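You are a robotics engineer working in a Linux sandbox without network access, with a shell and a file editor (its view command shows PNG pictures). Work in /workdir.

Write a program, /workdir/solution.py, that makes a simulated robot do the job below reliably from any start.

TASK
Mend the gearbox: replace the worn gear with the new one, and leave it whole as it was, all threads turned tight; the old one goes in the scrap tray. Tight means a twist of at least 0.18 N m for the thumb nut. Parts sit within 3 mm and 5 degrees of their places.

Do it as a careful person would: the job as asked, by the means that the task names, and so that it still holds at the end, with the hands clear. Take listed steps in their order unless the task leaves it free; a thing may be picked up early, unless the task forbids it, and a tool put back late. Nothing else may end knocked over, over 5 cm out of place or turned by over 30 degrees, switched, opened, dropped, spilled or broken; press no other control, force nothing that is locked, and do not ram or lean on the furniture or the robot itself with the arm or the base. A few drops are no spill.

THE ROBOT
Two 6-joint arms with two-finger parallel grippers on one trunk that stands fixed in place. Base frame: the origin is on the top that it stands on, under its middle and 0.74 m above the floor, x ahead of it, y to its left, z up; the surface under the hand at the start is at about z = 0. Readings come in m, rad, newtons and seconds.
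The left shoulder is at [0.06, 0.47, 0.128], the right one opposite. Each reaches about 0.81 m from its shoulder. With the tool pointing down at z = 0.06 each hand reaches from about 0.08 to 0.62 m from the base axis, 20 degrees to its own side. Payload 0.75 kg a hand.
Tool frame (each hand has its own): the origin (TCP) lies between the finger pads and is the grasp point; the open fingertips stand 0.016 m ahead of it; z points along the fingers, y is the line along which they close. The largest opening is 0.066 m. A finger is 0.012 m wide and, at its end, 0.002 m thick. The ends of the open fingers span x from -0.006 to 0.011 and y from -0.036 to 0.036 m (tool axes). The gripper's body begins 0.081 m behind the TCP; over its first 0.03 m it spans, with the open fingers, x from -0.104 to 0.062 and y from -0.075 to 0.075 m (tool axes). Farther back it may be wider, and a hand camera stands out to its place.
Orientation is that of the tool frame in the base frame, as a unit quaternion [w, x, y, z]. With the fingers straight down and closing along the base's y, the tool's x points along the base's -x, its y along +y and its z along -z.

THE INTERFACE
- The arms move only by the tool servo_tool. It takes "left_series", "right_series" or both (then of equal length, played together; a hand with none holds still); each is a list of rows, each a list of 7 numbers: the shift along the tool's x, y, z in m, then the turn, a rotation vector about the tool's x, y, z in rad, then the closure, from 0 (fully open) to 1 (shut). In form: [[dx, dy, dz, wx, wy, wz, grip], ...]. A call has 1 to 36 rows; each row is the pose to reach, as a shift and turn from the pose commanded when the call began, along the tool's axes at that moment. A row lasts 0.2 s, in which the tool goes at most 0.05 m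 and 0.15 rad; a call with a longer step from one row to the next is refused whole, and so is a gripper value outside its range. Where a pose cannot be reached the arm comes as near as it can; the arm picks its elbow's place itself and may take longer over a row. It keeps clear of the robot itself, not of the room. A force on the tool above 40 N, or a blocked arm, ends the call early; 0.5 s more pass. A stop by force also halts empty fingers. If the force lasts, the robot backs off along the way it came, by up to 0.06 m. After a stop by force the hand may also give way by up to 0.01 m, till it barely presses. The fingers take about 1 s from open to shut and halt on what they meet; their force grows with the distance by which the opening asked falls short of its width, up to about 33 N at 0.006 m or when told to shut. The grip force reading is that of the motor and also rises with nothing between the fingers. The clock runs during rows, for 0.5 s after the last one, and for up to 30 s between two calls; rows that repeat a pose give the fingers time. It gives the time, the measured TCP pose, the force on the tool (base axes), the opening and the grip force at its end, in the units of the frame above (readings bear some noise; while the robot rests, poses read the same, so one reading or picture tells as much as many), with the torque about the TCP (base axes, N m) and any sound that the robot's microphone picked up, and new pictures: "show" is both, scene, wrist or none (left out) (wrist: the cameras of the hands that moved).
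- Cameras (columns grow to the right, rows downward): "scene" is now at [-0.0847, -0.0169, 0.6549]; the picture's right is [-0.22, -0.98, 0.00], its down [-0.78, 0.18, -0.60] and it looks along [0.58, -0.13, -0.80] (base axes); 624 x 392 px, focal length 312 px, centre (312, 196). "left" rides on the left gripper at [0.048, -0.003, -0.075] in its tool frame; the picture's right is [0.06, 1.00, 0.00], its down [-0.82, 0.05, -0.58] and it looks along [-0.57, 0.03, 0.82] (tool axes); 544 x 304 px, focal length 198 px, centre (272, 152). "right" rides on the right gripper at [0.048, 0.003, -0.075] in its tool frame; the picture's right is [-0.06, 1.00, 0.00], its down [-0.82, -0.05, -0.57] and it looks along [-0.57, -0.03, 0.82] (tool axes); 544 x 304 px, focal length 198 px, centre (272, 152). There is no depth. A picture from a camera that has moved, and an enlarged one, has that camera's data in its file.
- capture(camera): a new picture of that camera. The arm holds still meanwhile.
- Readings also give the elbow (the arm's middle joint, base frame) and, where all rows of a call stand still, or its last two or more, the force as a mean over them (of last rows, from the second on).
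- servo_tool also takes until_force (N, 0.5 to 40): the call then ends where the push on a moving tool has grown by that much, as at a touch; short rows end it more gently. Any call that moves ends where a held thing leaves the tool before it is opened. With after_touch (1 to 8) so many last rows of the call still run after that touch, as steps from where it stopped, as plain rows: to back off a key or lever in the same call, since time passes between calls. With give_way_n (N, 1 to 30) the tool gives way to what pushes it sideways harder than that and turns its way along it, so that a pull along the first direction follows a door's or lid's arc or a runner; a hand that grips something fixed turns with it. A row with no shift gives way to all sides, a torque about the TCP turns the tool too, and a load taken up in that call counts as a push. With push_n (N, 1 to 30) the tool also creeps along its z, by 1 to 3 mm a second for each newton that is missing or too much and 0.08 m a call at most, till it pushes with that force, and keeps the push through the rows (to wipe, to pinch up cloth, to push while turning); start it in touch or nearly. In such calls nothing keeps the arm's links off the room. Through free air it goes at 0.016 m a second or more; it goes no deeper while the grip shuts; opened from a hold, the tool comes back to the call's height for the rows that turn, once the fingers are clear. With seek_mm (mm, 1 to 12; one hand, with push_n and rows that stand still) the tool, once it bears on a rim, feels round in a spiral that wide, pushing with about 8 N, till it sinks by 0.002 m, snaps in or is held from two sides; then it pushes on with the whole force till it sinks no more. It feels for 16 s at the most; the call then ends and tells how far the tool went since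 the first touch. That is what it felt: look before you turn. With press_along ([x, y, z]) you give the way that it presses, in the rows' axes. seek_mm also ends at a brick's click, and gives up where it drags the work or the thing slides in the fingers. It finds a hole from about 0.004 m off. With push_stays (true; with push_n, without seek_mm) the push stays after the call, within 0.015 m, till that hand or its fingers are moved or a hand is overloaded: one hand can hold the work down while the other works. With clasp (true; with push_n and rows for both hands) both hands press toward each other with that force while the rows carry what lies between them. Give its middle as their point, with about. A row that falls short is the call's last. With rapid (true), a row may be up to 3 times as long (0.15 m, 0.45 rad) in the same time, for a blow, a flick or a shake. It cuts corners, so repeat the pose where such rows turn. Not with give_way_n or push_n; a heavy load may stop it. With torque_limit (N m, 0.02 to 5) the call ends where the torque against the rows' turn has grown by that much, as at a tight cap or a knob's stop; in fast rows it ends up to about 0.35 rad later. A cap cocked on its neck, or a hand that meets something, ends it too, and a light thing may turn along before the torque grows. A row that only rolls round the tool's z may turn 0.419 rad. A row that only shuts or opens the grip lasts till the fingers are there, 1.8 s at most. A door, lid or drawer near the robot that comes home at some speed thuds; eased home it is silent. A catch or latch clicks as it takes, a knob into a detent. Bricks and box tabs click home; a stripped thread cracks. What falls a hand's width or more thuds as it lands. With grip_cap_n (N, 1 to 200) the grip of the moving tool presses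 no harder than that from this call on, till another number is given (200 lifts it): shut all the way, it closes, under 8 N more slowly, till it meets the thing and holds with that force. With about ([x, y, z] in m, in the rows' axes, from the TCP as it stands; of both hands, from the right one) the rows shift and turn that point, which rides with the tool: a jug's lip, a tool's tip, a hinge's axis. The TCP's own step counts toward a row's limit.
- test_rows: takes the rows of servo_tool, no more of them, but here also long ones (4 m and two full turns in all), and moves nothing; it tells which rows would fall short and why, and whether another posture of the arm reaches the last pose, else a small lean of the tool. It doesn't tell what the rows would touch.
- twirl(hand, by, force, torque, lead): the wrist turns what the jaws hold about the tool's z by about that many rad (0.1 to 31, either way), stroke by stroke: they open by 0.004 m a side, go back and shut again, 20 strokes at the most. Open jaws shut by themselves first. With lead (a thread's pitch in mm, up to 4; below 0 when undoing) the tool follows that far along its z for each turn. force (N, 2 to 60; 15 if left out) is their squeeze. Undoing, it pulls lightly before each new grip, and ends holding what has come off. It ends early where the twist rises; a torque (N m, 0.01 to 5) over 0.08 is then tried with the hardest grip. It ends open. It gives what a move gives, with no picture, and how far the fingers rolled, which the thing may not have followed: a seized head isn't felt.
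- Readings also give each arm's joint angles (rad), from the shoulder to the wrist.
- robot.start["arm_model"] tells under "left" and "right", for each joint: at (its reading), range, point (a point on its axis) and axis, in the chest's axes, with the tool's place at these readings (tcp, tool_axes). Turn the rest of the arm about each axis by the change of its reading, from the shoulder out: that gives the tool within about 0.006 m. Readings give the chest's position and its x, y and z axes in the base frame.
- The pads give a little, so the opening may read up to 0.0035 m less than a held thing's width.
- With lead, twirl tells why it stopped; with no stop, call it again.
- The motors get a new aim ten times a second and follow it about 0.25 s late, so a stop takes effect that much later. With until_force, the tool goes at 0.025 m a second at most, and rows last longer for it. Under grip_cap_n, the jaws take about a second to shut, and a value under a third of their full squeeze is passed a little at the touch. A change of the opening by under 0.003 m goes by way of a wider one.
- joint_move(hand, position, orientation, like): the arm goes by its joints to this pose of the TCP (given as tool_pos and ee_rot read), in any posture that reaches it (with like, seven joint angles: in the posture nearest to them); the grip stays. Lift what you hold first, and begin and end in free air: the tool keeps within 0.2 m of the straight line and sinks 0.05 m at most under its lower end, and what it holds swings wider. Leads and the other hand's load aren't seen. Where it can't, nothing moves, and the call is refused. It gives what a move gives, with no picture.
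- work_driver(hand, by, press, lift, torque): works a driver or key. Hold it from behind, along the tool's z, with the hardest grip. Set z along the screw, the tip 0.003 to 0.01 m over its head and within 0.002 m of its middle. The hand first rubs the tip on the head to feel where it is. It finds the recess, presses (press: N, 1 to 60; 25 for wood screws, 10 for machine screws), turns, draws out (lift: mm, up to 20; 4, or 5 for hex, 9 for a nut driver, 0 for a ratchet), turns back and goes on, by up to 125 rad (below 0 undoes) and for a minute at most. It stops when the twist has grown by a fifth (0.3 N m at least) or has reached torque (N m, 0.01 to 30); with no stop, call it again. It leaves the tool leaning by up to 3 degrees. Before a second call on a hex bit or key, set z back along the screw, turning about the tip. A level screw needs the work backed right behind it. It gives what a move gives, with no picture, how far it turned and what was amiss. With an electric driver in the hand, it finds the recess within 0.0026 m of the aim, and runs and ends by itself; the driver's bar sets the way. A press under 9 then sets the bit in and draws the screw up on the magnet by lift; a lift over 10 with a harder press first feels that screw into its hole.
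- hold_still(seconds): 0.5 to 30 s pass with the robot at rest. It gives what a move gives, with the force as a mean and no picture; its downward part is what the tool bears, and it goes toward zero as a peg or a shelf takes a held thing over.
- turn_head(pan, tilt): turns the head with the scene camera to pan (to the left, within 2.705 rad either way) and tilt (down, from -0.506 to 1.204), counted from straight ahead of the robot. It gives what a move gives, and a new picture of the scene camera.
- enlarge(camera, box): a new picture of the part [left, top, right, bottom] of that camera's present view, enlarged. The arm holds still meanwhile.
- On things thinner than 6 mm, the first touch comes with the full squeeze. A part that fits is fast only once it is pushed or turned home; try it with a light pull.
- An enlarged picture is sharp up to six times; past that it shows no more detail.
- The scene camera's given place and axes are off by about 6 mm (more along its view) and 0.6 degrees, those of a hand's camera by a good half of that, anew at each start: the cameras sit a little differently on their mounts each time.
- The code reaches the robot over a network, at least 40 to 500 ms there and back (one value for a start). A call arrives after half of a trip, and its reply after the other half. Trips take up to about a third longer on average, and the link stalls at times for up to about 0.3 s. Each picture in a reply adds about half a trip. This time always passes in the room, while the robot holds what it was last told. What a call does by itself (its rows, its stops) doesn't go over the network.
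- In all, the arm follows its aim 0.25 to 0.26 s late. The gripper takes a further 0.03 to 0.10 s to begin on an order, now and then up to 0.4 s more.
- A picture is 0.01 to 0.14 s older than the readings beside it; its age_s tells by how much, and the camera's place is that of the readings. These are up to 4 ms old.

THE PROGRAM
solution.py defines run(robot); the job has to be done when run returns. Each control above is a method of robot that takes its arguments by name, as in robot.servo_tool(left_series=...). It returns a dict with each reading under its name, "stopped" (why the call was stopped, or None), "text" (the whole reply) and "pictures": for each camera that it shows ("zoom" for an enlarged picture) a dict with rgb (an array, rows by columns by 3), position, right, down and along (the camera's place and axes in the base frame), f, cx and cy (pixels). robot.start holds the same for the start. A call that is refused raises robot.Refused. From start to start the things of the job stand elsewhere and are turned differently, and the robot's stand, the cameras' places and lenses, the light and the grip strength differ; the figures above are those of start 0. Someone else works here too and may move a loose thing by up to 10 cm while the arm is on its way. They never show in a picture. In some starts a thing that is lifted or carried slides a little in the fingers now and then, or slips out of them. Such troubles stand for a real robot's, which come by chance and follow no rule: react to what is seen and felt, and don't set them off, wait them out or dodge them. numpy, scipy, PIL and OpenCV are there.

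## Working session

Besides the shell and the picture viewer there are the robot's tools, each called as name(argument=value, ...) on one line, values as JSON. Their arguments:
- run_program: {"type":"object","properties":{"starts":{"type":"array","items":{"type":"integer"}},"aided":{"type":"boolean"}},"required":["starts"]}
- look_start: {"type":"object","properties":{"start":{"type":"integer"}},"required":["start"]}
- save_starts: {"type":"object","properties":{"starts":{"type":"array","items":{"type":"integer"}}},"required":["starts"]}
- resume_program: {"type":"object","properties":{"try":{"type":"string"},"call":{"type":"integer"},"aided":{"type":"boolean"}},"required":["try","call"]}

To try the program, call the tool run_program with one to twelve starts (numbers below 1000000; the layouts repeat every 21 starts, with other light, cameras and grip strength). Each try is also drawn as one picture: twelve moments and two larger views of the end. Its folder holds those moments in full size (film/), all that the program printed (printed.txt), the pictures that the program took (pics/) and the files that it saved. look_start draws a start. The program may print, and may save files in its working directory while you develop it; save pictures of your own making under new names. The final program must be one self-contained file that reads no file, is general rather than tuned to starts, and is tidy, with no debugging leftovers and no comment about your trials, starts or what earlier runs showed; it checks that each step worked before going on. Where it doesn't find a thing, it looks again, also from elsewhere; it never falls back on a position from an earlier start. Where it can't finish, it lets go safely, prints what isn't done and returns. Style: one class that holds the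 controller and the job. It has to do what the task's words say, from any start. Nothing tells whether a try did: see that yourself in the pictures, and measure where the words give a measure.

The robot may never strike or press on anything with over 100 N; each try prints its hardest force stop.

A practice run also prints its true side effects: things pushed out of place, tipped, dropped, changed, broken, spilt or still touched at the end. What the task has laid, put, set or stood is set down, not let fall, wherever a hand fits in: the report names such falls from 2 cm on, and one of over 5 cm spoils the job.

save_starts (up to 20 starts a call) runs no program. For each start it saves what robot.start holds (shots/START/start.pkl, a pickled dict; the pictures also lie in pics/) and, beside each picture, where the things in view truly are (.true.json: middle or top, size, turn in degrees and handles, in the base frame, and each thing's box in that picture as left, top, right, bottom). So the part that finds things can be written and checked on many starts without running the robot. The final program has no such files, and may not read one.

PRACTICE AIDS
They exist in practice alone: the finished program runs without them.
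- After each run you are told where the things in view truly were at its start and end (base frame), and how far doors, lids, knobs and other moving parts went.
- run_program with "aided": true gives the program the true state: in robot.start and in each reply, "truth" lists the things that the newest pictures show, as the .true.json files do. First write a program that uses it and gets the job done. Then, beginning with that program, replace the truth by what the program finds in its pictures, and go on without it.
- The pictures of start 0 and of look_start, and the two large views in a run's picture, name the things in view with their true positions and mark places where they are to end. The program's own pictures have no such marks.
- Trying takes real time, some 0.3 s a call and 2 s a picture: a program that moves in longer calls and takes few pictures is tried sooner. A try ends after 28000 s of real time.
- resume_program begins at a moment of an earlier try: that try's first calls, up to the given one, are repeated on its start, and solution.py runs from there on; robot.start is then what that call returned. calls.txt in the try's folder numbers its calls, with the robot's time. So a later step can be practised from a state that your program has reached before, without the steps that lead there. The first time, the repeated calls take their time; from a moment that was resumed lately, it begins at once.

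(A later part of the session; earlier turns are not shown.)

```bash
cd /workdir && cat src/d_survey.py
```

```text
    # ---------------------------------------------------------------- looking over the table

    def solids(self, name, pose=None):
        return [apply(self.place[name] if pose is None else pose, points) for points in SHAPES[name]["solids"]]

    def covered(self, view, bodies, margin=0.0):
        """The cells of the table that these bodies hide in a picture."""
        return 1 - sample(self.unhidden(view, bodies, margin), project(view, GRID))

    def map_table(self, view):
        """Lays a picture onto the table's plane and adds the tints against the table, the roughness and the bare cells."""
        tone = sample(cv2.GaussianBlur(np.log(view["rgb"] + 12), (0, 0), 0.8), project(view, GRID))
        rough = norm(np.dstack(np.gradient(tone, axis=(0, 1))), axis=2)
        tint = tone @ np.array([[1 / 3, 1, 0], [1 / 3, -1, -1], [1 / 3, 0, 1]], np.float32)
        smooth = cv2.erode(((rough < 0.04) & (tone.min(2) > 0)).astype(np.uint8), np.ones((3, 3)))
        count, labels, stats, _ = cv2.connectedComponentsWithStats(smooth)
        patches = [label for label in range(1, count) if stats[label, cv2.CC_STAT_AREA] > 1500]
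        if not patches:
            raise RuntimeError("the table is not in view")
        tints = np.array([np.median(tint[labels == label], axis=0) for label in patches])
        main = np.argmax(stats[patches, cv2.CC_STAT_AREA] * np.exp(3 * tints[:, 0]))
        alike = np.all(np.abs(tints - tints[main]) < (0.35, 0.06, 0.08), axis=1)
        bare = np.isin(labels, np.array(patches)[alike]).astype(np.float32)
        weight = cv2.GaussianBlur(bare, (0, 0), 25)[..., None]
        table = (cv2.GaussianBlur(tint * bare[..., None], (0, 0), 25) + 1e-3 * tints[main]) / (weight + 1e-3)
        return dict(view, tint=tint - table, rough=rough, bare=bare)

    def table_top(self, table):
        """The cells of a map that lie within the table's outline. The leaflet is as white, but no part of it."""
        bare = table["bare"] * (1 - self.covered(table, self.solids("leaflet") if "leaflet" in self.place else [], 0.01))
        outline = cv2.convexHull(np.argwhere(bare if bare.any() else table["bare"])[:, ::-1].astype(np.int32))
        return cv2.erode(cv2.fillConvexPoly(np.zeros_like(bare), outline, 1), np.ones((5, 5)), borderValue=0)

    def candidates(self, view, name):
        """The places that look most like the thing, best first. A lost one may also lie on other things."""
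        shape, eye = SHAPES[name], view["pose"][:3, 3]
        low = self.place.keys() - {"trunk", "cup", "leaflet"} if name in self.lost else set()
        bodies = [points for other in self.place.keys() - low for points in self.solids(other)]
        bodies += [drum(0.12, 0, 0.13) + self.shoulder(hand) * (1, 1, 0) for hand in self.HANDS]
        scatter = np.add((0.25, 0.08, 0.08), 0.35 * np.abs(shape["tint"]))
        like = np.exp(-(((view["tint"] - shape["tint"]) / scatter) ** 2).sum(2)) * (1 - view["bare"])
        like *= 1 - self.covered(view, bodies + view["fingers"], 0.006)
        if norm(shape["tint"]) < 0.3:
            like *= np.minimum(view["rough"] / 0.15, 1)
        if name in self.lost:
            like *= 1 - 0.6 * self.covered(view, [points for other in low for points in self.solids(other)], 0.002)
            like *= (0.4 + 0.6 * self.table_top(view)) / (1 + (norm((GRID - self.lost[name])[..., :2], axis=2) / 0.2) ** 2)
        elif shape["middle"] < 0.1:
            like *= self.table_top(view)
        size = np.sqrt(np.prod(np.ptp(np.vstack(shape["solids"])[:, :2], axis=0))) / 0.002
        score = cv2.GaussianBlur(like.astype(np.float32), (0, 0), size / 3, borderType=cv2.BORDER_CONSTANT)
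        if name in self.lost:  # What reaches much farther than the thing is something else.
            bars = (np.eye(int(2 * size)), np.eye(int(2 * size))[::-1], np.ones((1, int(3 * size))), np.ones((int(3 * size), 1)))
            score -= np.max([cv2.morphologyEx(score, cv2.MORPH_OPEN, bar.astype(np.uint8)) for bar in bars], axis=0)
        least = max(0.04, 0.3 * score.max())
        for _ in range(4):
            row, column = np.unravel_index(score.argmax(), score.shape)
            if score[row, column] < least:
                return
            ray = GRID[row, column] + np.outer(np.arange(0.12, shape["middle"] - 1e-6, -0.001), (eye - GRID[row, column]) / eye[2])
            lands = self.distances(ray, low - {"tray"}) < shape["middle"]
            yield ray[np.argmax(lands) if lands.any() else -1] - shape["middle"] * UP
            cv2.circle(score, (int(column), int(row)), int(size), 0, -1)

    @staticmethod
    def resting_poses(name, spot, lean):
        """Poses in which the thing may rest at a spot, leaning by this much."""
        shape = SHAPES[name]
        for way in np.arange(8 if 0 < lean < np.pi else 1) * np.pi / 4:
            for turn in np.linspace(0, shape["pitch"], int(shape["pitch"] / 0.6) + 1, endpoint=False):
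                pose = frame(turn=(lean * np.cos(way), lean * np.sin(way), 0)) @ spin(turn)
                corners = apply(pose, np.vstack(shape["solids"]))
                yield shifted(pose, spot - (*apply(pose, shape["middle"] * UP)[:2], corners[:, 2].min()))

    def likeness(self, name, pose, table):
        """How well a thing at this pose agrees with a map: from 0 down, the more it hides bare table or other
        colours, or floats."""
        shape = SHAPES[name]
        bodies = [apply(pose, points) for points in shape.get("walls", shape["solids"])]
        covered = self.covered(table, bodies) - self.covered(table, []) > 0.5
        if not covered.any():
            return -1.0
        bare = cv2.morphologyEx(table["bare"], cv2.MORPH_OPEN, np.ones((21, 21) if "walls" in shape else (1, 1)))
        tints, value = table["tint"][covered], -1.5 * bare[covered].mean()
        if name in PARTS:
            miss = np.median(tints, axis=0) - shape["tint"]
            value -= 1.5 * (max(0, norm(miss[1:]) - 0.2) + max(0, miss[0] - 0.45))
        else:
            value -= 8 * max(0, abs(np.vstack(self.solids(name, pose))[:, 2].min()) - 0.012)
        if name == "thumb nut":  # Only its underside shows brass.
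            value -= 0.3 * ((np.mean(tints[:, 2] < -0.35) > 0.05) != (self.aspect(name, pose, table) < 0.2))
        return value

    @staticmethod
    def aspect(name, pose, view):
        """How squarely a thing's top faces a camera: 1 from above, 0 edge on, -1 from below."""
        way = apply(inv(pose), view["pose"][:3, 3]) - SHAPES[name]["middle"] * UP
        return way[2] / norm(way)

    def identify(self, camera, name, spot, table, leans):
        """Fits the thing, at these tilts and turned any way, to a close picture of a spot.

        Gives its pose and how well it fits; less if it is seen edge on, or is not all in the picture."""
        shape, corners = SHAPES[name], np.vstack(SHAPES[name]["solids"])
        size = norm(corners[:, :2], axis=1).max()
        view = self.look(camera, drum(1.3 * size + 0.025, 0, corners[:, 2].max()) + spot)
        eye = view["pose"][:3, 3]
        nearer = [points for other in self.place if other != name and size < 0.1 for points in self.solids(other)
                  if norm((points.mean(0) - eye)[:2]) < norm((spot - eye)[:2]) and points[:, 2].max() > spot[2] + 0.035]

        def rated(guess, spread):
            pose, share = self.match_shape(view, name, guess, spread, nearer)
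            shown = sample(self.unhidden(view, []), project(view, apply(pose, shape["edges"][0][:, :3]))[None]).mean()
            share *= min(1, shown / 0.7) * (name not in PARTS or min(1, abs(self.aspect(name, pose, view)) / 0.45))
            return pose, share + self.likeness(name, pose, table) - 0.03 * np.sum(tilt(pose) > np.array([0.12, self.TOPPLED]))

        def refined(fit):
            for narrow, turn in ((0.6, 0), (0.6, shape["pitch"] / 2), (0.2, 0)):
                spread = level * (narrow, 1, 1 + 4 * (tilt(fit[0]) > 0.12), narrow)
                fit = max(fit, rated(fit[0] @ spin(turn), spread), key=lambda fit: fit[1])
            return fit

        fits, rise = [], 0.005 + min(0.01, spot[2])
        level = np.array([0.012 + 0.3 * size, rise, 0.03, np.clip(shape["pitch"] / 2, 0.01, 0.3)])
        for lean in leans:
            slant = min(0.35, 0.5 * np.sin(lean))
            spread = (0.007 + 0.2 * size, rise, slant, max(slant, level[3])) if slant > 0.1 else level
            fits += [rated(pose, spread) for pose in self.resting_poses(name, spot, lean)]
            if max(fit[1] for fit in fits) > 0.65:
                break
        fits.sort(key=lambda fit: -fit[1])
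        return max(map(refined, fits[:1 + len(fits) // 10]), key=lambda fit: fit[1])

    def find(self, name, table, camera="scene", falls=()):
        """Looks for a thing in a map of the table and at the spots onto which it may have fallen, and notes its
        place if it is there. A lost part may have toppled."""
        self.place.pop(name, None)
        lost, leans, spots = name in self.lost, SHAPES[name].get("leans", [0]), list(self.candidates(table, name))
        trials = [(spot, leans[:2]) for spot in (*falls[:1], *spots, *falls[1:])]
        trials += [(spot, leans[2:]) for spot in (*spots[:2], *falls[1:]) if leans[2:] and (lost or name not in PARTS)]
        best = (frame(), 0.0)
        for spot, some in trials:
            best = max(best, self.identify(camera, name, spot, table, some), key=lambda fit: fit[1])
            if best[1] > 0.55 + 0.07 * lost + 0.1 * (tilt(best[0]) > self.TOPPLED):
                break
        if best[1] > 0.4 + 0.07 * lost:
            self.place[name] = best[0]
        return name in self.place

    def see_table(self, pan=0.05):
        """Maps the table with the scene camera."""
        if pan == self.pan:
            return self.map_table(self.look("scene"))
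        self.pan, view = pan, self.as_view(self.robot.turn_head(pan=pan, tilt=0.95)["pictures"]["scene"])
        self.lenses["scene"] = dict(view, pose=shifted(view["pose"], self.scene_shift))
        return self.map_table(self.lenses["scene"])

    def find_by_hand(self, name, point, falls=()):
        """Looks for a thing near a point with the camera of a hand that gets there."""
        hand = "left" if norm((point - self.shoulder("left"))[:2]) < 0.66 else "right"
        back = max(0.04, norm((point - self.shoulder(hand))[:2]) - 0.51)
        spot = (point - back * self.outward(hand, point)) * (1, 1, 0) + 0.1 * UP
        low = self.joints_for(hand, self.facing(hand, spot) @ FLIP)
        above = max((self.lifted(hand, low, height) for height in (0.14, 0.2, 0.25, 0.3)),
                    key=lambda q: min(self.clearance(hand, q), 0.015))
        self.make_way(hand)
        self.jaws(hand, self.OPENING)
        self.travel(hand, self.tool(hand, above))
        self.calibrate(hand)
        return self.find(name, self.map_table(self.look(hand)), hand, falls)

    def locate(self, name):
        """Searches the table for a thing: with the scene camera, turned this way and that, then with the hands."""
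        self.make_way()
        if any(self.find(name, self.see_table(pan)) for pan in (0.05, -0.35, 0.4)):
            return
        for bearing, reach in ((-0.7, 0.54), (-1.15, 0.54), (-0.85, 0.38), (-1.3, 0.38), (-0.95, 0.65), (-1.2, 0.7)):
            point = self.shoulder("left") * (1, 1, 0) + reach * np.array([np.cos(bearing), np.sin(bearing), 0])
            if self.find_by_hand(name, point):
                return
        self.patience -= 4
        raise RuntimeError(f"the {name} was not found")

    def lose(self, name):
        """Notes that a thing is not where it was thought to be, and ends the present step."""
        self.lost[name], self.toothed = self.place[name][:3, 3], None
        self.fitted.pop(name, None)
        raise RuntimeError(f"the {name} is not where it was")

    def seek(self, name):
        """Finds a thing again if it is lost. A part may also have fallen onto its shaft."""
        if name not in self.lost:
            return
        places = [(self.lost[name], ())]
        if name in PARTS:
            middle, *falls = apply(self.place["housing"], [(0.025, 0, 0), *PARTS[name]["falls"]])
            places.insert(int(norm((self.lost[name] - self.seat(name)[:3, 3])[:2]) > 0.085), (middle, falls))
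        if not any(self.find_by_hand(name, *place) for place in places):
            self.locate(name)
            rough = self.place[name]
            self.lost[name] = apply(rough, SHAPES[name]["middle"] * UP)
            if name in PARTS and not self.find_by_hand(name, self.lost[name]):
                self.place[name] = rough
        del self.lost[name]
        if name in PARTS and name != "cover":
            pose = inv(self.seat(name)) @ self.place[name]
            if norm(pose[:2, 3]) < 0.009 and tilt(pose) < 0.2:
                self.fitted[name] = max(0.0, pose[2, 3])
                self.set_housing(self.place["housing"])

    def find_housing(self):
        """Finds the housing roughly, then with the left hand's camera. Gives the shift between the two places."""
        name = "gearbox" if "cover" in self.fitted else "housing"
        known = {thing: self.place.pop(thing) for thing in self.place.keys() & {"housing", *self.fitted}}
        try:
            if name not in self.place:
                self.locate(name)
            pose = self.place.pop(name)
        finally:
            self.place.update(known)
        self.set_housing(frame((*pose[:2, 3], 0), yaw(pose) * UP))
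        if self.arms["left"]["mount_fit"] < 0.65:
            self.travel("left", self.place["housing"] @ frame((0.1, 0, 0.16)) @ FLIP)
            self.calibrate("left")
        self.survey_housing((0.035, 0.01, 0.08, 0.08))
        self.lost.pop("housing", None)
        return (self.place["housing"] - pose)[:3, 3] * (1, 1, 0)

    def look_again(self, *names):
        """Notes the new places of those of these things that the scene camera shows to have been moved."""
        self.make_way()
        table = self.see_table()
        for name in self.place.keys() & names - self.lost.keys():
            known = self.place[name]
            if not self.find(name, table) or norm((self.place[name] - known)[:2, 3]) < 0.02:
                self.place[name] = known

    def survey(self):
        """Finds the things on the table."""
        self.make_way()
        self.calibrate("left")
        self.place = {"trunk": frame()}
        table = self.see_table()
        for name in ("leaflet", "gearbox", "tray", "block", "cup", "new gear"):
            self.find(name, table)
        for name in ("leaflet", "cup"):
            if name not in self.place:
                self.find(name, self.see_table(-0.35))
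        if "tray" not in self.place:
            self.locate("tray")
        shift = self.find_housing()
        self.scene_shift += shift
        self.lenses["scene"]["pose"] = shifted(self.lenses["scene"]["pose"], shift)
        for name in self.place.keys() - self.fitted.keys() - {"housing", "trunk"}:
            self.place[name] = shifted(self.place[name], shift)
        if "new gear" not in self.place:
            self.locate("new gear")
```

```bash
cd /workdir && sed -n 1,330p src/e_job.py
```

```text
    # ---------------------------------------------------------------- looking with a hand

    def seat(self, name, height=0.0):
        return self.place["housing"] @ frame(PARTS[name]["seat"] + height * UP, self.turned[name] * UP)

    def set_housing(self, pose):
        self.place["housing"] = pose
        for name, height in self.fitted.items():
            self.place[name] = self.seat(name, height)

    def carried(self, hand):
        return self.tool(hand) @ self.held[hand][1]

    def load(self, hand):
        """The solids of what the hand holds, in the base frame."""
        if hand not in self.held:
            return []
        return [apply(self.carried(hand), points) for points in PARTS[self.held[hand][0]]["solids"]]

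    def level(self, hand, pose, noise=0.012):
        """Learns the arm's error from a thing seen at pose that stands level on the table. Gives its new pose."""
        before, turn = self.tool(hand), np.cross(pose[:3, 2], UP)
        self.learn_error(hand, [2, 3, 4], np.r_[-pose[2, 3], turn[:2]], (0.002, noise, noise), pose[:3, 3])
        self.trust_reading(hand)
        return self.tool(hand) @ inv(before) @ pose

    def match_housing(self, view, spread, hidden=()):
        edges, hulls = list(HOUSING["edges"]), list(self.hulls["housing"])
        for name, height in self.fitted.items():
            part, seat = PARTS[name], inv(self.place["housing"]) @ self.seat(name, height)
            edges += [placed(seat, rows) for rows in part["edges"] + part["teeth"] * (name == self.toothed)]
            hulls += [faces(points) for points in self.solids(name, seat)]
        return self.match(view, np.vstack(edges), hulls, self.place["housing"], spread, hidden)

    def see_housing(self, spread=(0.004, 0.003, 0.002, 0.04)):
        view = self.look("left", apply(self.place["housing"], prism(oblong(-0.075, 0.08, 0.042), 0.012, 0.06)))
        pose, share = self.best(lambda spread: self.match_housing(view, spread, self.load("left")),
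                                [np.multiply(spread, (wide, 1 + wide / 4, 1, 1)) for wide in (1, 1.1, 2.5)], 0.62)
        if share < 0.42:
            self.lose("housing")
        self.set_housing(pose)
        return view

    def survey_housing(self, spread=(0.012, 0.008, 0.07, 0.08)):
        """Looks at the whole housing from above and learns the arm's error there."""
        self.travel("left", self.place["housing"] @ frame((0.04, 0, 0.105)) @ FLIP)
        view = self.see_housing(spread)
        pose = self.place["housing"]
        seen = self.level("left", pose)
        self.set_housing(frame(apply(seen, 0.04 * UP) - 0.04 * UP, yaw(seen) * UP))
        view["pose"] = self.place["housing"] @ inv(pose) @ view["pose"]
        return view

    def see_fitted(self, name, view):
        """Measures the height and the turn of a part in the housing. Gives its pose relative to its seat."""
        guess = self.seat(name, self.fitted[name] + 0.002)
        spread = (0.002, 0.012, 0.02, 0.08 if name == "cover" else PARTS[name]["pitch"] / 2)
        pose, share = self.best(lambda spread: self.match_shape(view, name, guess, spread), [spread] * 2, 0.6)
        if share < 0.35:
            self.lose(name)
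        pose = inv(self.seat(name)) @ pose
        self.fitted[name] = pose[2, 3] * (pose[2, 3] > 0.002)
        self.turned[name] += yaw(pose) * (name != "cover")
        self.toothed = name if "gear" in name else None
        self.set_housing(self.place["housing"])
        return pose

    def see_part(self, hand, name, spread):
        """Measures a loose part. A toppled one that is seen edge on shows too little, and stays as it was noted."""
        view = self.look(hand, self.surround(name, self.place[name], 0.006 + spread[0]))
        if tilt(self.place[name]) > self.TOPPLED and abs(self.aspect(name, self.place[name], view)) < 0.5:
            return
        pose, share = self.best(lambda spread: self.match_shape(view, name, self.place[name], spread),
                                [np.multiply(spread, wide) for wide in (1, 1.1, 1.6)], 0.65)
        if share < 0.42 or np.vstack(self.solids(name, pose))[:, 2].min() < -0.016:
            self.lose(name)
        self.place[name] = pose

    def see_tray(self, hand):
        view = self.look(hand)
        pose, share = self.best(lambda spread: self.match_shape(view, "tray", self.place["tray"], spread, self.load(hand)),
                                [np.multiply((0.025, 0.012, 0.1, 0.1), wide) for wide in (0.6, 1, 1.4)], 0.6)
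        if share < 0.35:
            self.lose("tray")
        self.place["tray"] = frame((*pose[:2, 3], 0), yaw(pose) * UP)

    def feel_grasp(self, hand):
        if not self.holds(hand):
            raise RuntimeError(f"the {self.held[hand][0]} has left the fingers")

    def see_grasp(self, hand):
        """Measures how the held part sits in the fingers. Tells whether it could be seen."""
        self.feel_grasp(hand)
        name, guess = self.held[hand][0], self.carried(hand)
        if tilt(FLIP @ self.held[hand][1]) > 1.0:
            return False
        view = self.look(hand, self.surround(name, guess, 0.005))
        pose, share = self.best(lambda spread: self.match_shape(view, name, guess, spread),
                                [(0.003, 0.005, 0.04, 0.14), (0.005, 0.007, 0.12, 0.14), (0.01, 0.01, 0.35, 0.14)], 0.74)
        if share > 0.4:
            self.held[hand] = name, inv(self.tool(hand)) @ pose
        return share > 0.4

    # ---------------------------------------------------------------- picking and placing

    def grip_for(self, name, pose):
        """The tool's place in the part's frame and the width for gripping it: by its top, or its rim if it has toppled."""
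        part = PARTS[name]
        if tilt(pose) > self.TOPPLED:
            return (-self.PADS[0, 3], 0, part["rim"][0]), part["rim"][1]
        return np.multiply(part["hold"], (-1, 0, 1)), part["width"]

    def grasp_pose(self, hand, name, pose, roll=0.0):
        """The tool's pose for gripping a part, as near to its axis as the table and the reach allow; or None."""
        toward = self.place["housing"] if name in self.fitted else self.facing(hand, pose[:3, 3])
        turn = roll + (np.arctan2(pose[2, 1], pose[2, 0]) if tilt(pose) > self.TOPPLED else yaw(inv(pose) @ toward))
        if name in ("cover", "thumb nut"):
            turn -= wrap(turn, PARTS[name]["pitch"])
        pads = pose @ spin(turn) @ frame(self.grip_for(name, pose)[0]) @ FLIP @ self.PADS
        floor = np.vstack(self.solids(name, pose))[:, 2].min()
        for lean in sorted(np.arange(-2.7, 2.7, 0.05), key=abs):
            tool = pads @ frame(turn=(0, lean, 0)) @ inv(self.PADS)
            tool = shifted(tool, max(0, floor + 0.002 - apply(tool, [(-0.003, 0, 0.016), (0.008, 0, 0.016)])[:, 2].min()) * UP)
            if (tilt(tool @ FLIP) < 0.86 and apply(tool, prism(oblong(-0.104, 0.062, 0.06), -0.081, -0.11))[:, 2].min() > 0.014
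                    and all(self.reaches(hand, shifted(tool, 0.03 * way + 0.003 * self.outward(hand, tool[:3, 3])))
                            for way in (UP, -tool[:3, 2]))):
                return tool
        return None

    def best_grasp(self, hand, name):
        """The tool's pose, relative to a part, that grips it with room round the hand and with little roll and lean."""
        pose, options = self.place[name], []
        for roll in np.linspace(0, 2 * np.pi, 1 if name in self.fitted else 2 if name == "cover" else 12, endpoint=False):
            tool = self.grasp_pose(hand, name, pose, roll)
            if tool is not None:
                cost = 0.002 * abs(yaw(inv(self.facing(hand, tool[:3, 3])) @ tool)) + 0.02 * tilt(inv(pose) @ tool @ FLIP)
                cost += 0.05 * abs(tool[2, 1]) * (tilt(pose) > self.TOPPLED)
                cost += 0.012 * sum(norm(offset(tool, other) * (25, 25, 25, 1, 1, 1)) < 0.7 for other in self.missed)
                room = min(0.015, *(self.clearance(hand, self.joints_for(hand, tool @ frame(back)), [name])
                                    for back in ((0, 0, 0), (0.01, 0, -0.05))))
                options.append((room - cost, inv(pose) @ tool))
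        if not options:
            raise RuntimeError(f"the {name} is out of reach")
        return max(options, key=lambda option: option[0])[1]

    def approach(self, hand, name, back):
        """Goes to a point behind the best grip for a part. Gives that grip, which counts as missed until it has worked."""
        grasp = self.best_grasp(hand, name)
        self.missed.append(self.place[name] @ grasp)
        self.travel(hand, self.place[name] @ grasp @ frame(back))
        return grasp

    def pick(self, hand, name):
        """Grips a part that lies somewhere or sits in the housing, and lifts it free."""
        self.make_way(hand)
        fitted, width = name in self.fitted, self.grip_for(name, self.place[name])[1]
        self.jaws(hand, width + 0.024)
        if fitted:
            self.see_fitted(name, self.survey_housing())
        elif tilt(self.place[name]) < self.TOPPLED:
            self.approach(hand, name, (0.035 if name == "cover" else 0.01, 0, -0.05))
            self.missed.pop()
            self.calibrate(hand)
            self.see_part(hand, name, (0.018, 0.012, 0.1, 0.14))
            width = self.grip_for(name, self.place[name])[1]
            self.jaws(hand, width + 0.024)
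        grasp = self.approach(hand, name, (0, 0, -0.02))
        wide, narrow = (0.004, 0.003, 0.03, 0.06), (0.002, 0.002, 0.02, 0.04)
        over = [(0.02, wide)] * 2 if name == "cover" else []  # The cover leaves the fingers little room.
        for back, spread in over + [(0, wide), (0, narrow)]:
            if fitted:
                self.see_housing()
            else:
                self.see_part(hand, name, spread)
            self.settle(hand, self.place[name] @ grasp @ frame(-back * UP))
        if not self.grip(hand, width, 28):
            self.lose(name)
        self.missed.clear()
        self.fitted.pop(name, None)
        grasp, corners = inv(self.tool(hand)) @ self.place[name], np.vstack(self.solids(name))
        self.held[hand] = name, shifted(grasp, (0, -apply(grasp, PARTS[name]["middle"] * UP)[1], 0))
        del self.place[name]
        on_housing = self.distances(corners, ["housing"]).min() < 0.012 or fitted
        self.rise(hand, max(0.02, 0.084 - corners[:, 2].min()) if on_housing else 0.03, 0.008)
        self.feel_grasp(hand)

    def release(self, hand, lift=0.03):
        self.place[self.held[hand][0]] = self.carried(hand)
        del self.held[hand]
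        self.jaws(hand, self.arms[hand]["width"] + 0.016)
        self.rise(hand, lift, 0.012)

    def set_down(self, hand, goal):
        """Lowers the tool to goal and on until the held part rests on something, and lets it go."""
        for depth in np.arange(0.006, 0.035, 0.005):
            self.slide(hand, shifted(goal, -depth * UP), 0.006, touch=True)
            self.feel_grasp(hand)
            if self.tool(hand)[2, 3] - (goal[2, 3] - depth) > 0.005:
                return self.release(hand, 0.035)
        raise RuntimeError("no support was felt")

    def rest(self, name, floor=0.0):
        """Notes that a part that was let go has come to rest upright."""
        pose, middle = self.place[name], PARTS[name]["middle"] * UP
        way = np.cross(pose[:3, 2], UP)
        level = moved(pose, np.r_[0, 0, 0, way / (norm(way) + 1e-9) * tilt(pose)])
        self.place[name] = shifted(level, apply(pose, middle) - apply(level, middle))
        self.place[name][2, 3] = floor

    def standing(self, hand, spot):
        """The tool's pose that sets the held part on the table, as nearly upright as the hand can lean."""
        name, grasp = self.held[hand]
        lean = np.clip(np.arctan2(grasp[0, 2], -grasp[2, 2]), -0.85, 0.62)
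        tool = self.facing(hand, spot) @ FLIP @ frame(turn=(0, lean, 0))
        corners = np.vstack(self.solids(name, tool @ grasp))
        return shifted(tool, spot - (*corners.mean(0)[:2], corners[:, 2].min()))

    def free_spots(self, hand, name):
        """The spots in a hand's reach at which the table is bare for a part, best first: near the housing,
        so far from the edge that a slipping part would not roll off, and not where parts are passed to the other hand."""
        table = self.see_table()
        room, inside = (0.002 * cv2.distanceTransform(cells.astype(np.uint8), cv2.DIST_L2, 5)
                        for cells in (table["bare"], self.table_top(table)))
        reach, shared = (norm((GRID - self.shoulder(side))[..., :2], axis=2) for side in (hand, self.other(hand)))
        cost = norm(GRID - self.place["housing"][:3, 3], axis=2) + 0.1 * (shared < 0.57)
        cost += 3 * np.maximum(0, (0.07 if name == "cover" else 0.13) - inside)
        free = ((room > 0.036) & (reach > 0.24) & (reach < 0.56))[::7, ::7]
        for spot in GRID[::7, ::7][free][np.argsort(cost[::7, ::7][free])]:
            corners = np.vstack(self.solids(name, self.facing(hand, spot)))
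            cells = np.clip((GRID[0, 0] - corners)[:, :2] / 0.002, 0, np.array(room.shape) - 1).astype(int)
            if room[cells[:, 0], cells[:, 1]].min() > 0.012:
                yield spot

    def hand_room(self, hand, name, spot):
        """How well a hand gets at a part that stands at a spot."""
        goal = self.grasp_pose(hand, name, self.facing(hand, spot * (1, 1, 0)))
        if goal is None:
            return -1.0
        room = min(self.clearance(hand, self.joints_for(hand, goal @ frame(back)), [name], False)
                   for back in ((0, 0, 0), (0.01, 0, -0.05)))
        return min(room, 0.035) - 0.02 * tilt(goal @ FLIP)

    def other(self, hand):
        return self.HANDS[hand == "left"]

    def park(self, hand):
        """Stands the held part on the table; one that the other hand will need, where that takes it best."""
        name, options = self.held[hand][0], []
        relay = hand == "right" or name == "worn gear"
        for spot in self.free_spots(hand, name):
            goal = self.standing(hand, spot)
            if self.reaches(hand, shifted(goal, 0.05 * UP)):
                room = min(self.clearance(hand, self.joints_for(hand, goal)), 0.019)
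                if room > 0:
                    options.append((min(room + 0.015, self.hand_room(self.other(hand), name, spot)) if relay else room, spot))
                if room > 0.018 and not relay:
                    break
        if not options:
            raise RuntimeError(f"there is no room on the table for the {name}")
        _, spot = max(options, key=lambda option: option[0])
        for height in (0.09, 0.015) if "housing" in self.lost else (0.015,):
            self.travel(hand, shifted(self.standing(hand, spot), height * UP))
        self.see_grasp(hand)
        self.set_down(hand, self.standing(hand, spot))
        if tilt(self.place[name]) > 0.2:
            self.lost[name] = spot
        self.rest(name)

    def tray_pose(self, hand, grasp=FLIP @ frame(np.multiply(GEAR["hold"], (1, 0, -1)))):
        """The tool's pose that lays a gear into the tray with most room round the arm, and that room."""
        tray, options = self.place["tray"][:3, 3], [(-1.0, None)]
        corners = apply(grasp, np.vstack(GEAR["solids"]))
        for lean in np.arange(0, 1.0, 0.08):
            for back in (0, 0.012):
                pose = self.leaned(hand, self.facing(hand, tray) @ FLIP, lean)
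                middle = tray - back * self.outward(hand, tray) - apply(pose @ grasp, 0.005 * UP)
                pose = shifted(pose, (*middle[:2], 0.004 - apply(pose, corners)[:, 2].min()))
                if self.reaches(hand, shifted(pose, 0.04 * UP)) and tilt(pose @ grasp) < 0.75:
                    room = min(self.clearance(hand, self.joints_for(hand, shifted(pose, height * UP)), ["tray"], False)
                               for height in (0, 0.04))
                    options.append((min(room, 0.03) - 0.01 * tilt(pose @ grasp) - 0.2 * back, pose))
        return max(options, key=lambda option: option[0])

    def lay_in_tray(self, hand, name):
        for seen in (False, True):
            room, goal = self.tray_pose(hand, self.held[hand][1])
            if room < -0.012:
                raise RuntimeError("the tray is out of reach")
            self.travel(hand, shifted(goal, 0.04 * UP))
            self.see_grasp(hand)
            if not seen:
                self.see_tray(hand)
        self.set_down(hand, goal)
        self.rest(name, 0.003)

    def in_tray(self, name):
        middle = apply(inv(self.place["tray"]) @ self.place[name], 0.005 * UP)
        return np.all(np.abs(middle) < (0.045, 0.035, 0.028))

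    # ---------------------------------------------------------------- moving the housing

    def in_reach(self, housing):
        return self.reaches("left", shifted(housing @ frame(0.132 * UP) @ FLIP, 0.003 * self.outward("left", housing[:3, 3])))

    def working_place(self):
        """The nearest free place of the housing at which the left hand can work on it from straight above."""
        housing, options = self.place["housing"], []
        outline = loop(oblong(-0.155, 0.072, 0.036), 0.01, 0.008)[:, :3]
        others = [name for name in self.place if name not in ("housing", *self.fitted)]
        for way in np.arange(0, 2 * np.pi, 0.15):
            for length in np.arange(0.012, 0.08, 0.004):
                pose = shifted(housing, length * np.array([np.cos(way), np.sin(way), 0]))
                if (pose - housing)[:3, 3] @ self.outward("left", pose[:3, 3]) < 0 and self.in_reach(
                        shifted(pose, 0.006 * self.outward("left", pose[:3, 3]))):
                    options.append((min(self.distances(apply(pose, outline), others).min(), 0.018) - 0.2 * length, pose))
                    break
        if not options:
            raise RuntimeError("the gearbox is out of reach")
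        return max(options, key=lambda option: option[0])[1]

    def move_housing(self, goal):
        """Grips the closed gearbox by the near end of its cover and slides it over the table."""
        grip = frame((0.045, 0, 0.056)) @ FLIP
        self.jaws("left", self.OPENING)
        self.survey_housing()
        self.travel("left", shifted(self.place["housing"] @ grip, 0.025 * UP))
        for height in (0.025, 0.025, 0, 0):
            self.see_housing()
            self.settle("left", shifted(self.place["housing"] @ grip, height * UP))
```

```bash
cd /workdir && sed -n 331,660p src/e_job.py
```

```text
        if not self.grip("left", PARTS["cover"]["width"], 20):
            raise RuntimeError("the fingers missed the gearbox")
        start = self.place["housing"]
        grip = inv(start) @ self.tool("left")
        for _ in range(2):
            miss = offset(goal @ grip, self.tool("left")) * (1, 1, 0, 0, 0, 1)
            self.slide("left", moved(self.tool("left"), miss), 0.006, touch=True)
        self.set_housing(self.tool("left") @ inv(grip))
        self.pulled += (self.place["housing"] - start)[:3, 3] * (1, 1, 0)
        self.jaws("left", self.OPENING)
        self.rise("left", 0.035, 0.012)
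        self.survey_housing()

    # ---------------------------------------------------------------- the thread

    def roll(self, to, step=0.41, sink=0.0, **options):
        """Rolls the left wrist to a joint reading; a higher one undoes the thread."""
        arm = self.arms["left"]
        turn = (to - self.q["left"][5]) * np.sign(arm["axes"][5] @ arm["tool"][:3, 2])
        shares = np.linspace(0, 1, int(abs(turn) / step) + 2)[1:]
        rows = [[0, 0, sink * share, 0, 0, turn * share, arm["closure"]] for share in shares.tolist()]
        self.note(self.robot.servo_tool(left_series=rows, **options))

    def grip_nut(self, roll, force):
        """Rolls the open hand back, centres it on the stud and grips the nut."""
        self.jaws("left", 0.042)
        self.roll(roll)
        self.set_housing(self.place["housing"])
        turn = yaw(inv(self.place["thumb nut"]) @ self.tool("left"))
        self.settle("left", self.place["thumb nut"] @ frame(PARTS["thumb nut"]["hold"], turn * UP) @ FLIP)
        if not self.grip("left", PARTS["thumb nut"]["width"], force):
            raise RuntimeError("the fingers missed the thumb nut")

    def recentre(self):
        """Looks again at the gearbox and at the nut's height, from above the nut."""
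        self.jaws("left", 0.048)
        self.roll(0)
        self.see_fitted("thumb nut", self.see_housing((0.005, 0.003, 0.002, 0.15)))

    def straddle_nut(self):
        self.jaws("left", 0.048)
        self.see_fitted("thumb nut", self.survey_housing())
        self.travel("left", self.place["housing"] @ frame((0, 0, 0.1)) @ FLIP)
        self.see_housing()
        hold = frame(PARTS["thumb nut"]["hold"], -self.turned["thumb nut"] * UP)
        self.settle("left", self.place["thumb nut"] @ hold @ FLIP)
        self.see_housing()

    def unscrew(self):
        """Turns the nut until it has left its thread and lies loose on the stud, unless it has fallen off."""
        self.seek("thumb nut")
        if "thumb nut" not in self.fitted:
            return
        self.bring_into_reach()
        self.straddle_nut()
        for stroke in range(8):
            self.grip_nut(-2.9 if stroke else 0, 15 if stroke else 25)
            self.roll(2.9, 0.41 if stroke else 0.2)
            self.fitted["thumb nut"] = min(0.006, self.fitted["thumb nut"] + 0.00085)
            if stroke in (0, 3, 7):
                self.recentre()
        self.rise("left", 0.02)
        if self.fitted["thumb nut"] < 0.0045:
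            raise RuntimeError("the thumb nut has not come loose")

    def twist(self):
        return self.reading["left_torque"][2] - np.median(self.idle_twist or [0.05])

    def tighten(self):
        """Turns the nut on in small steps. Tells whether it became tight."""
        self.grip_nut(1.5, 200)
        twists = [0.0]
        while len(twists) < 30 and (len(twists) < 8 or np.mean(twists[-3:]) > 0.06):
            self.roll(self.q["left"][5] - 0.05)
            twists.append(self.twist())
            if min(twists[-2:]) > self.TWIST - 0.02 and np.mean(twists[-2:]) > self.TWIST:
                return True
        return False

    def screw_on(self):
        """Runs the nut down the stud and turns it tight."""
        if "thumb nut" not in self.fitted:
            self.put_in("thumb nut")
        self.straddle_nut()
        for stroke in range(14):
            self.grip_nut(2.9, 10)
            if self.fitted["thumb nut"] > 0.005:
                self.trim("left", self.tool("left")[:3, 3], -0.004 * UP, lifter=1, touch=True)
            self.roll(-2.9, 0.3, 0.001, torque_limit=0.1)
            resisted = self.reading["stopped"] or self.twist() > 0.08
            if not resisted:
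                self.idle_twist.append(self.reading["left_torque"][2])
                self.fitted["thumb nut"] = max(0.0, self.fitted["thumb nut"] - 0.0009)
            if resisted or stroke % 3 == 2:
                self.recentre()
            if resisted and self.fitted["thumb nut"] < 0.003 and self.tighten():
                self.recentre()
                self.rise("left", 0.03)
                return
        raise RuntimeError("the thumb nut does not become tight")

    # ---------------------------------------------------------------- putting parts in

    def height(self):
        """How far the held part is above its seat."""
        return apply(inv(self.seat(self.held["left"][0])), self.carried("left")[:3, 3])[2]

    def over_seat(self, height):
        """The tool's pose that has the held part at this height above its seat."""
        name, grasp = self.held["left"]
        pose = self.seat(name, height)
        turn = yaw(inv(self.place["housing"]) @ pose @ inv(grasp))
        if name != "double gear" or abs(turn) > 0.6:
            pose = pose @ spin(wrap(turn, PARTS[name]["pitch"]) - turn)
        return pose @ inv(grasp)

    def bore(self):
        """The mouth of the held part's bore, in the tool frame."""
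        name, grasp = self.held["left"]
        return apply(grasp, (0, 0, 0.043 if name == "cover" else 0))

    def check_grasp(self):
        """Makes sure that the left hand holds its part straight and by its top."""
        name = self.held["left"][0]
        if (not self.see_grasp("left") or tilt(FLIP @ self.held["left"][1]) > 0.3
                or self.arms["left"]["width"] != PARTS[name]["width"]):
            raise RuntimeError(f"the {name} has to be gripped anew")

    def align(self, height, aside=(0, 0, 0)):
        """Centres the held part over its shaft, or over a point a little aside of it."""
        for _ in range(3):
            self.settle("left", shifted(self.over_seat(height), aside), self.bore(), 0.0028)
            self.check_grasp()
            if self.held["left"][0] != "cover":
                self.see_housing()
            miss = apply(self.over_seat(height), self.bore()) + aside - apply(self.tool("left"), self.bore())
            if norm(miss[:2]) < 0.001:
                return

    def lower(self, height):
        """Lowers the held part along its shaft towards a height, and gives the height that it reaches.

        A short way is left to the shoulder, whose turn moves the tool almost straight down."""
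        way = (height - self.height()) * UP
        if norm(way) < 0.02:
            self.trim("left", apply(self.tool("left"), self.bore()), way, lifter=1, touch=True)
        else:
            self.slide("left", shifted(self.tool("left"), way), 0.006, touch=True)
        self.feel_grasp("left")
        return self.height()

    def enter(self, name):
        """Gets the held part's bore onto its shaft. Where it lands on the tip, it is lifted and tried a little aside.

        A small part is aimed slightly short of the shaft, as the soft arm slides it outward when it touches."""
        entry, (short, step) = PARTS[name]["entry"], (0, 0.0026) if name == "cover" else (0.0013, 0.0013)
        axes = self.facing("left", self.seat(name)[:3, 3])[:3, :2]
        for way in ((0, 0), (0, 0), (1, 0), (0, -1), (0, 1), (-1, 0), (2, 0), (0, -2), (0, 2)):
            self.align(entry + 0.006, axes @ (np.multiply(way, step) + (short, 0)))
            if any(self.lower(entry - 0.008) < entry - 0.0035 for _ in range(2)):
                return
            self.rise("left", entry + 0.008 - self.height(), 0.008)
        raise RuntimeError(f"the {name} does not go onto its shaft")

    def mesh(self, name):
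        """Presses the held gear down. Where its teeth land on those of its neighbours, it is lifted and turned."""
        self.toothed = None
        for turn in np.diff((0, 1, -1, 0.5, -0.5, 2, -2, 1.5, -1.5, 0.25, -0.75)) * PARTS[name]["pitch"]:
            if self.lower(-0.005) < 0.006:
                return
            self.rise("left", 0.007, 0.004)
            self.trim("left", apply(self.tool("left"), self.bore()), np.zeros(3), turn)
        raise RuntimeError(f"the {name} does not mesh")

    def step_aside(self):
        """Goes to where the camera sees the housing past a held cover."""
        self.travel("left", self.place["housing"] @ frame((0.03, -0.09, 0.137)) @ FLIP)

    def rehearse_cover(self):
        """Measures the housing with the empty hand, coming the way that the cover will, so with the same play in the joints."""
        self.survey_housing()
        self.step_aside()
        self.travel("left", self.place["housing"] @ frame((0, 0, 0.13)) @ FLIP)
        self.settle("left", self.place["housing"] @ frame((0, 0, 0.097)) @ FLIP, leeway=0.004)
        self.see_housing((0.008, 0.005, 0.002, 0.06))

    def fit(self, name):
        """Slides the held part onto its shaft, down to its seat; the nut, as far as its thread."""
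        self.check_grasp()
        if name == "cover":
            known = self.place["housing"]
            self.step_aside()
            self.see_housing((0.012, 0.006, 0.04, 0.06))
            if norm((self.place["housing"] - known)[:2, 3]) > 0.016:
                self.lose("housing")
            self.set_housing(known)
        self.travel("left", self.over_seat(0.085 - PARTS[name]["seat"][2]))
        self.check_grasp()
        if name == "cover":
            self.align(0.04)
        else:
            self.see_housing((0.008, 0.005, 0.002, 0.06))
        self.enter(name)
        if "gear" in name:
            self.mesh(name)
        else:
            self.lower(0.002 if name == "thumb nut" else -0.005)
        height = self.height()
        self.release("left")
        self.fitted[name] = 0.006 if name == "thumb nut" else height * (height > 0.006)
        self.set_housing(self.place["housing"])

    def sits(self, name):
        """Looks whether a part is down in its seat; the nut, on the start of its thread."""
        if name not in self.fitted:
            return False
        pose = self.see_fitted(name, self.survey_housing())
        return pose[2, 3] < (0.0085 if name == "thumb nut" else 0.003) and (name != "cover" or abs(yaw(pose)) < 0.06)

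    # ---------------------------------------------------------------- the job

    def bring_into_reach(self):
        if not self.in_reach(self.place["housing"]):
            self.move_housing(self.working_place())
        if not self.in_reach(self.place["housing"]):
            raise RuntimeError("the gearbox is out of reach")

    def fetch(self, hand, name, least):
        """Picks a part up. Where the hand has less than this room there, the other one first stands the part elsewhere."""
        room, rather = (self.hand_room(side, name, self.place[name][:3, 3]) for side in (hand, self.other(hand)))
        if name not in self.fitted and room < min(least, rather):
            self.pick(self.other(hand), name)
            self.park(self.other(hand))
            self.seek(name)
        self.pick(hand, name)

    def take_out(self, name):
        self.seek(name)
        self.fetch("left", name, -0.5)
        self.park("left")
        self.turned["new gear"] = self.turned["worn gear"]

    def put_in(self, name):
        self.seek(name)
        if self.sits(name):
            return
        if name == "cover" and self.place[name][2, 3] < 0.006:
            self.rehearse_cover()
        self.fetch("left", name, -0.5)
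        self.fit(name)
        if not self.sits(name):
            raise RuntimeError(f"the {name} does not sit in its place")

    def put_back(self):
        if norm(self.pulled) > 0.02:
            self.move_housing(shifted(self.place["housing"], -self.pulled))

    def scrap(self, name):
        """Lays a gear into the tray, with the hand that has more room there."""
        self.seek(name)
        self.seek("tray")
        if not self.in_tray(name):
            self.look_again("cup", "tray", name)
            hand = max(self.HANDS, key=lambda hand: self.tray_pose(hand)[0] + 0.004 * (hand == "left"))
            self.fetch(hand, name, 0.003 if hand == "right" else -0.5)
            self.lay_in_tray(hand, name)
            self.see_part(hand, name, (0.018, 0.008, 0.1, 0.14))
            if not self.in_tray(name):
                self.lose(name)
        self.make_way()

    def recover(self):
        """Lifts the hands clear and sets down what they still hold."""
        for hand in self.HANDS:
            if hand in self.held and not self.holds(hand):
                self.lost[self.held[hand][0]] = self.carried(hand)[:3, 3]
                del self.held[hand]
            if hand not in self.held and self.arms[hand]["closure"] == 1:
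                self.jaws(hand, max(self.gap(hand), 0.02) + 0.016)
            lowest = np.vstack([apply(self.tool(hand), 0.016 * UP), *self.load(hand)])[:, 2].min()
            if lowest < 0.08:
                raised = self.lifted(hand, self.q[hand], self.tool(hand)[2, 3] + 0.084 - lowest)
                self.slide(hand, self.tool(hand, raised), 0.01)
            if hand in self.held:
                self.feel_grasp(hand)
                self.park(hand)

    def attempt(self, step, *arguments):
        """Runs a step, and after any trouble starts it afresh with empty hands."""
        self.patience = self.TRIES
        while True:
            try:
                if self.patience < self.TRIES:
                    self.recover()
                if self.bumped:
                    self.bumped = False
                    self.look_again("leaflet", "cup")
                if "housing" in self.lost:
                    self.find_housing()
                return step(*arguments)
            except self.troubles as trouble:
                self.patience -= 1
                if self.patience <= 0:
                    raise
                print(f"Trying again, as {trouble}.")

    def give_up(self):
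        """Sets down what the hands hold and takes them away."""
        for step in (self.recover, self.recover, self.make_way):
            try:
                step()
            except self.troubles as trouble:
                print(f"Could not clear the hands, as {trouble}.")

    def run(self):
        steps = [("finding the things", self.survey), ("undoing the thumb nut", self.unscrew)]
        steps += [(f"taking out the {name}", self.take_out, name)
                  for name in ("thumb nut", "cover", "double gear", "worn gear")]
        steps += [(f"putting in the {name}", self.put_in, name)
                  for name in ("new gear", "double gear", "cover", "thumb nut")]
        steps += [("tightening the thumb nut", self.screw_on), ("putting the gearbox back", self.put_back),
                  ("scrapping the worn gear", self.scrap, "worn gear")]
        for done, (_, *step) in enumerate(steps):
            try:
                self.attempt(*step)
            except self.troubles as trouble:
                self.give_up()
                print(f"Stopped, as {trouble}. Not done: {', '.join(step[0] for step in steps[done:])}.")
                return
        print("The gearbox is mended and tight, and the worn gear lies in the scrap tray.")
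```

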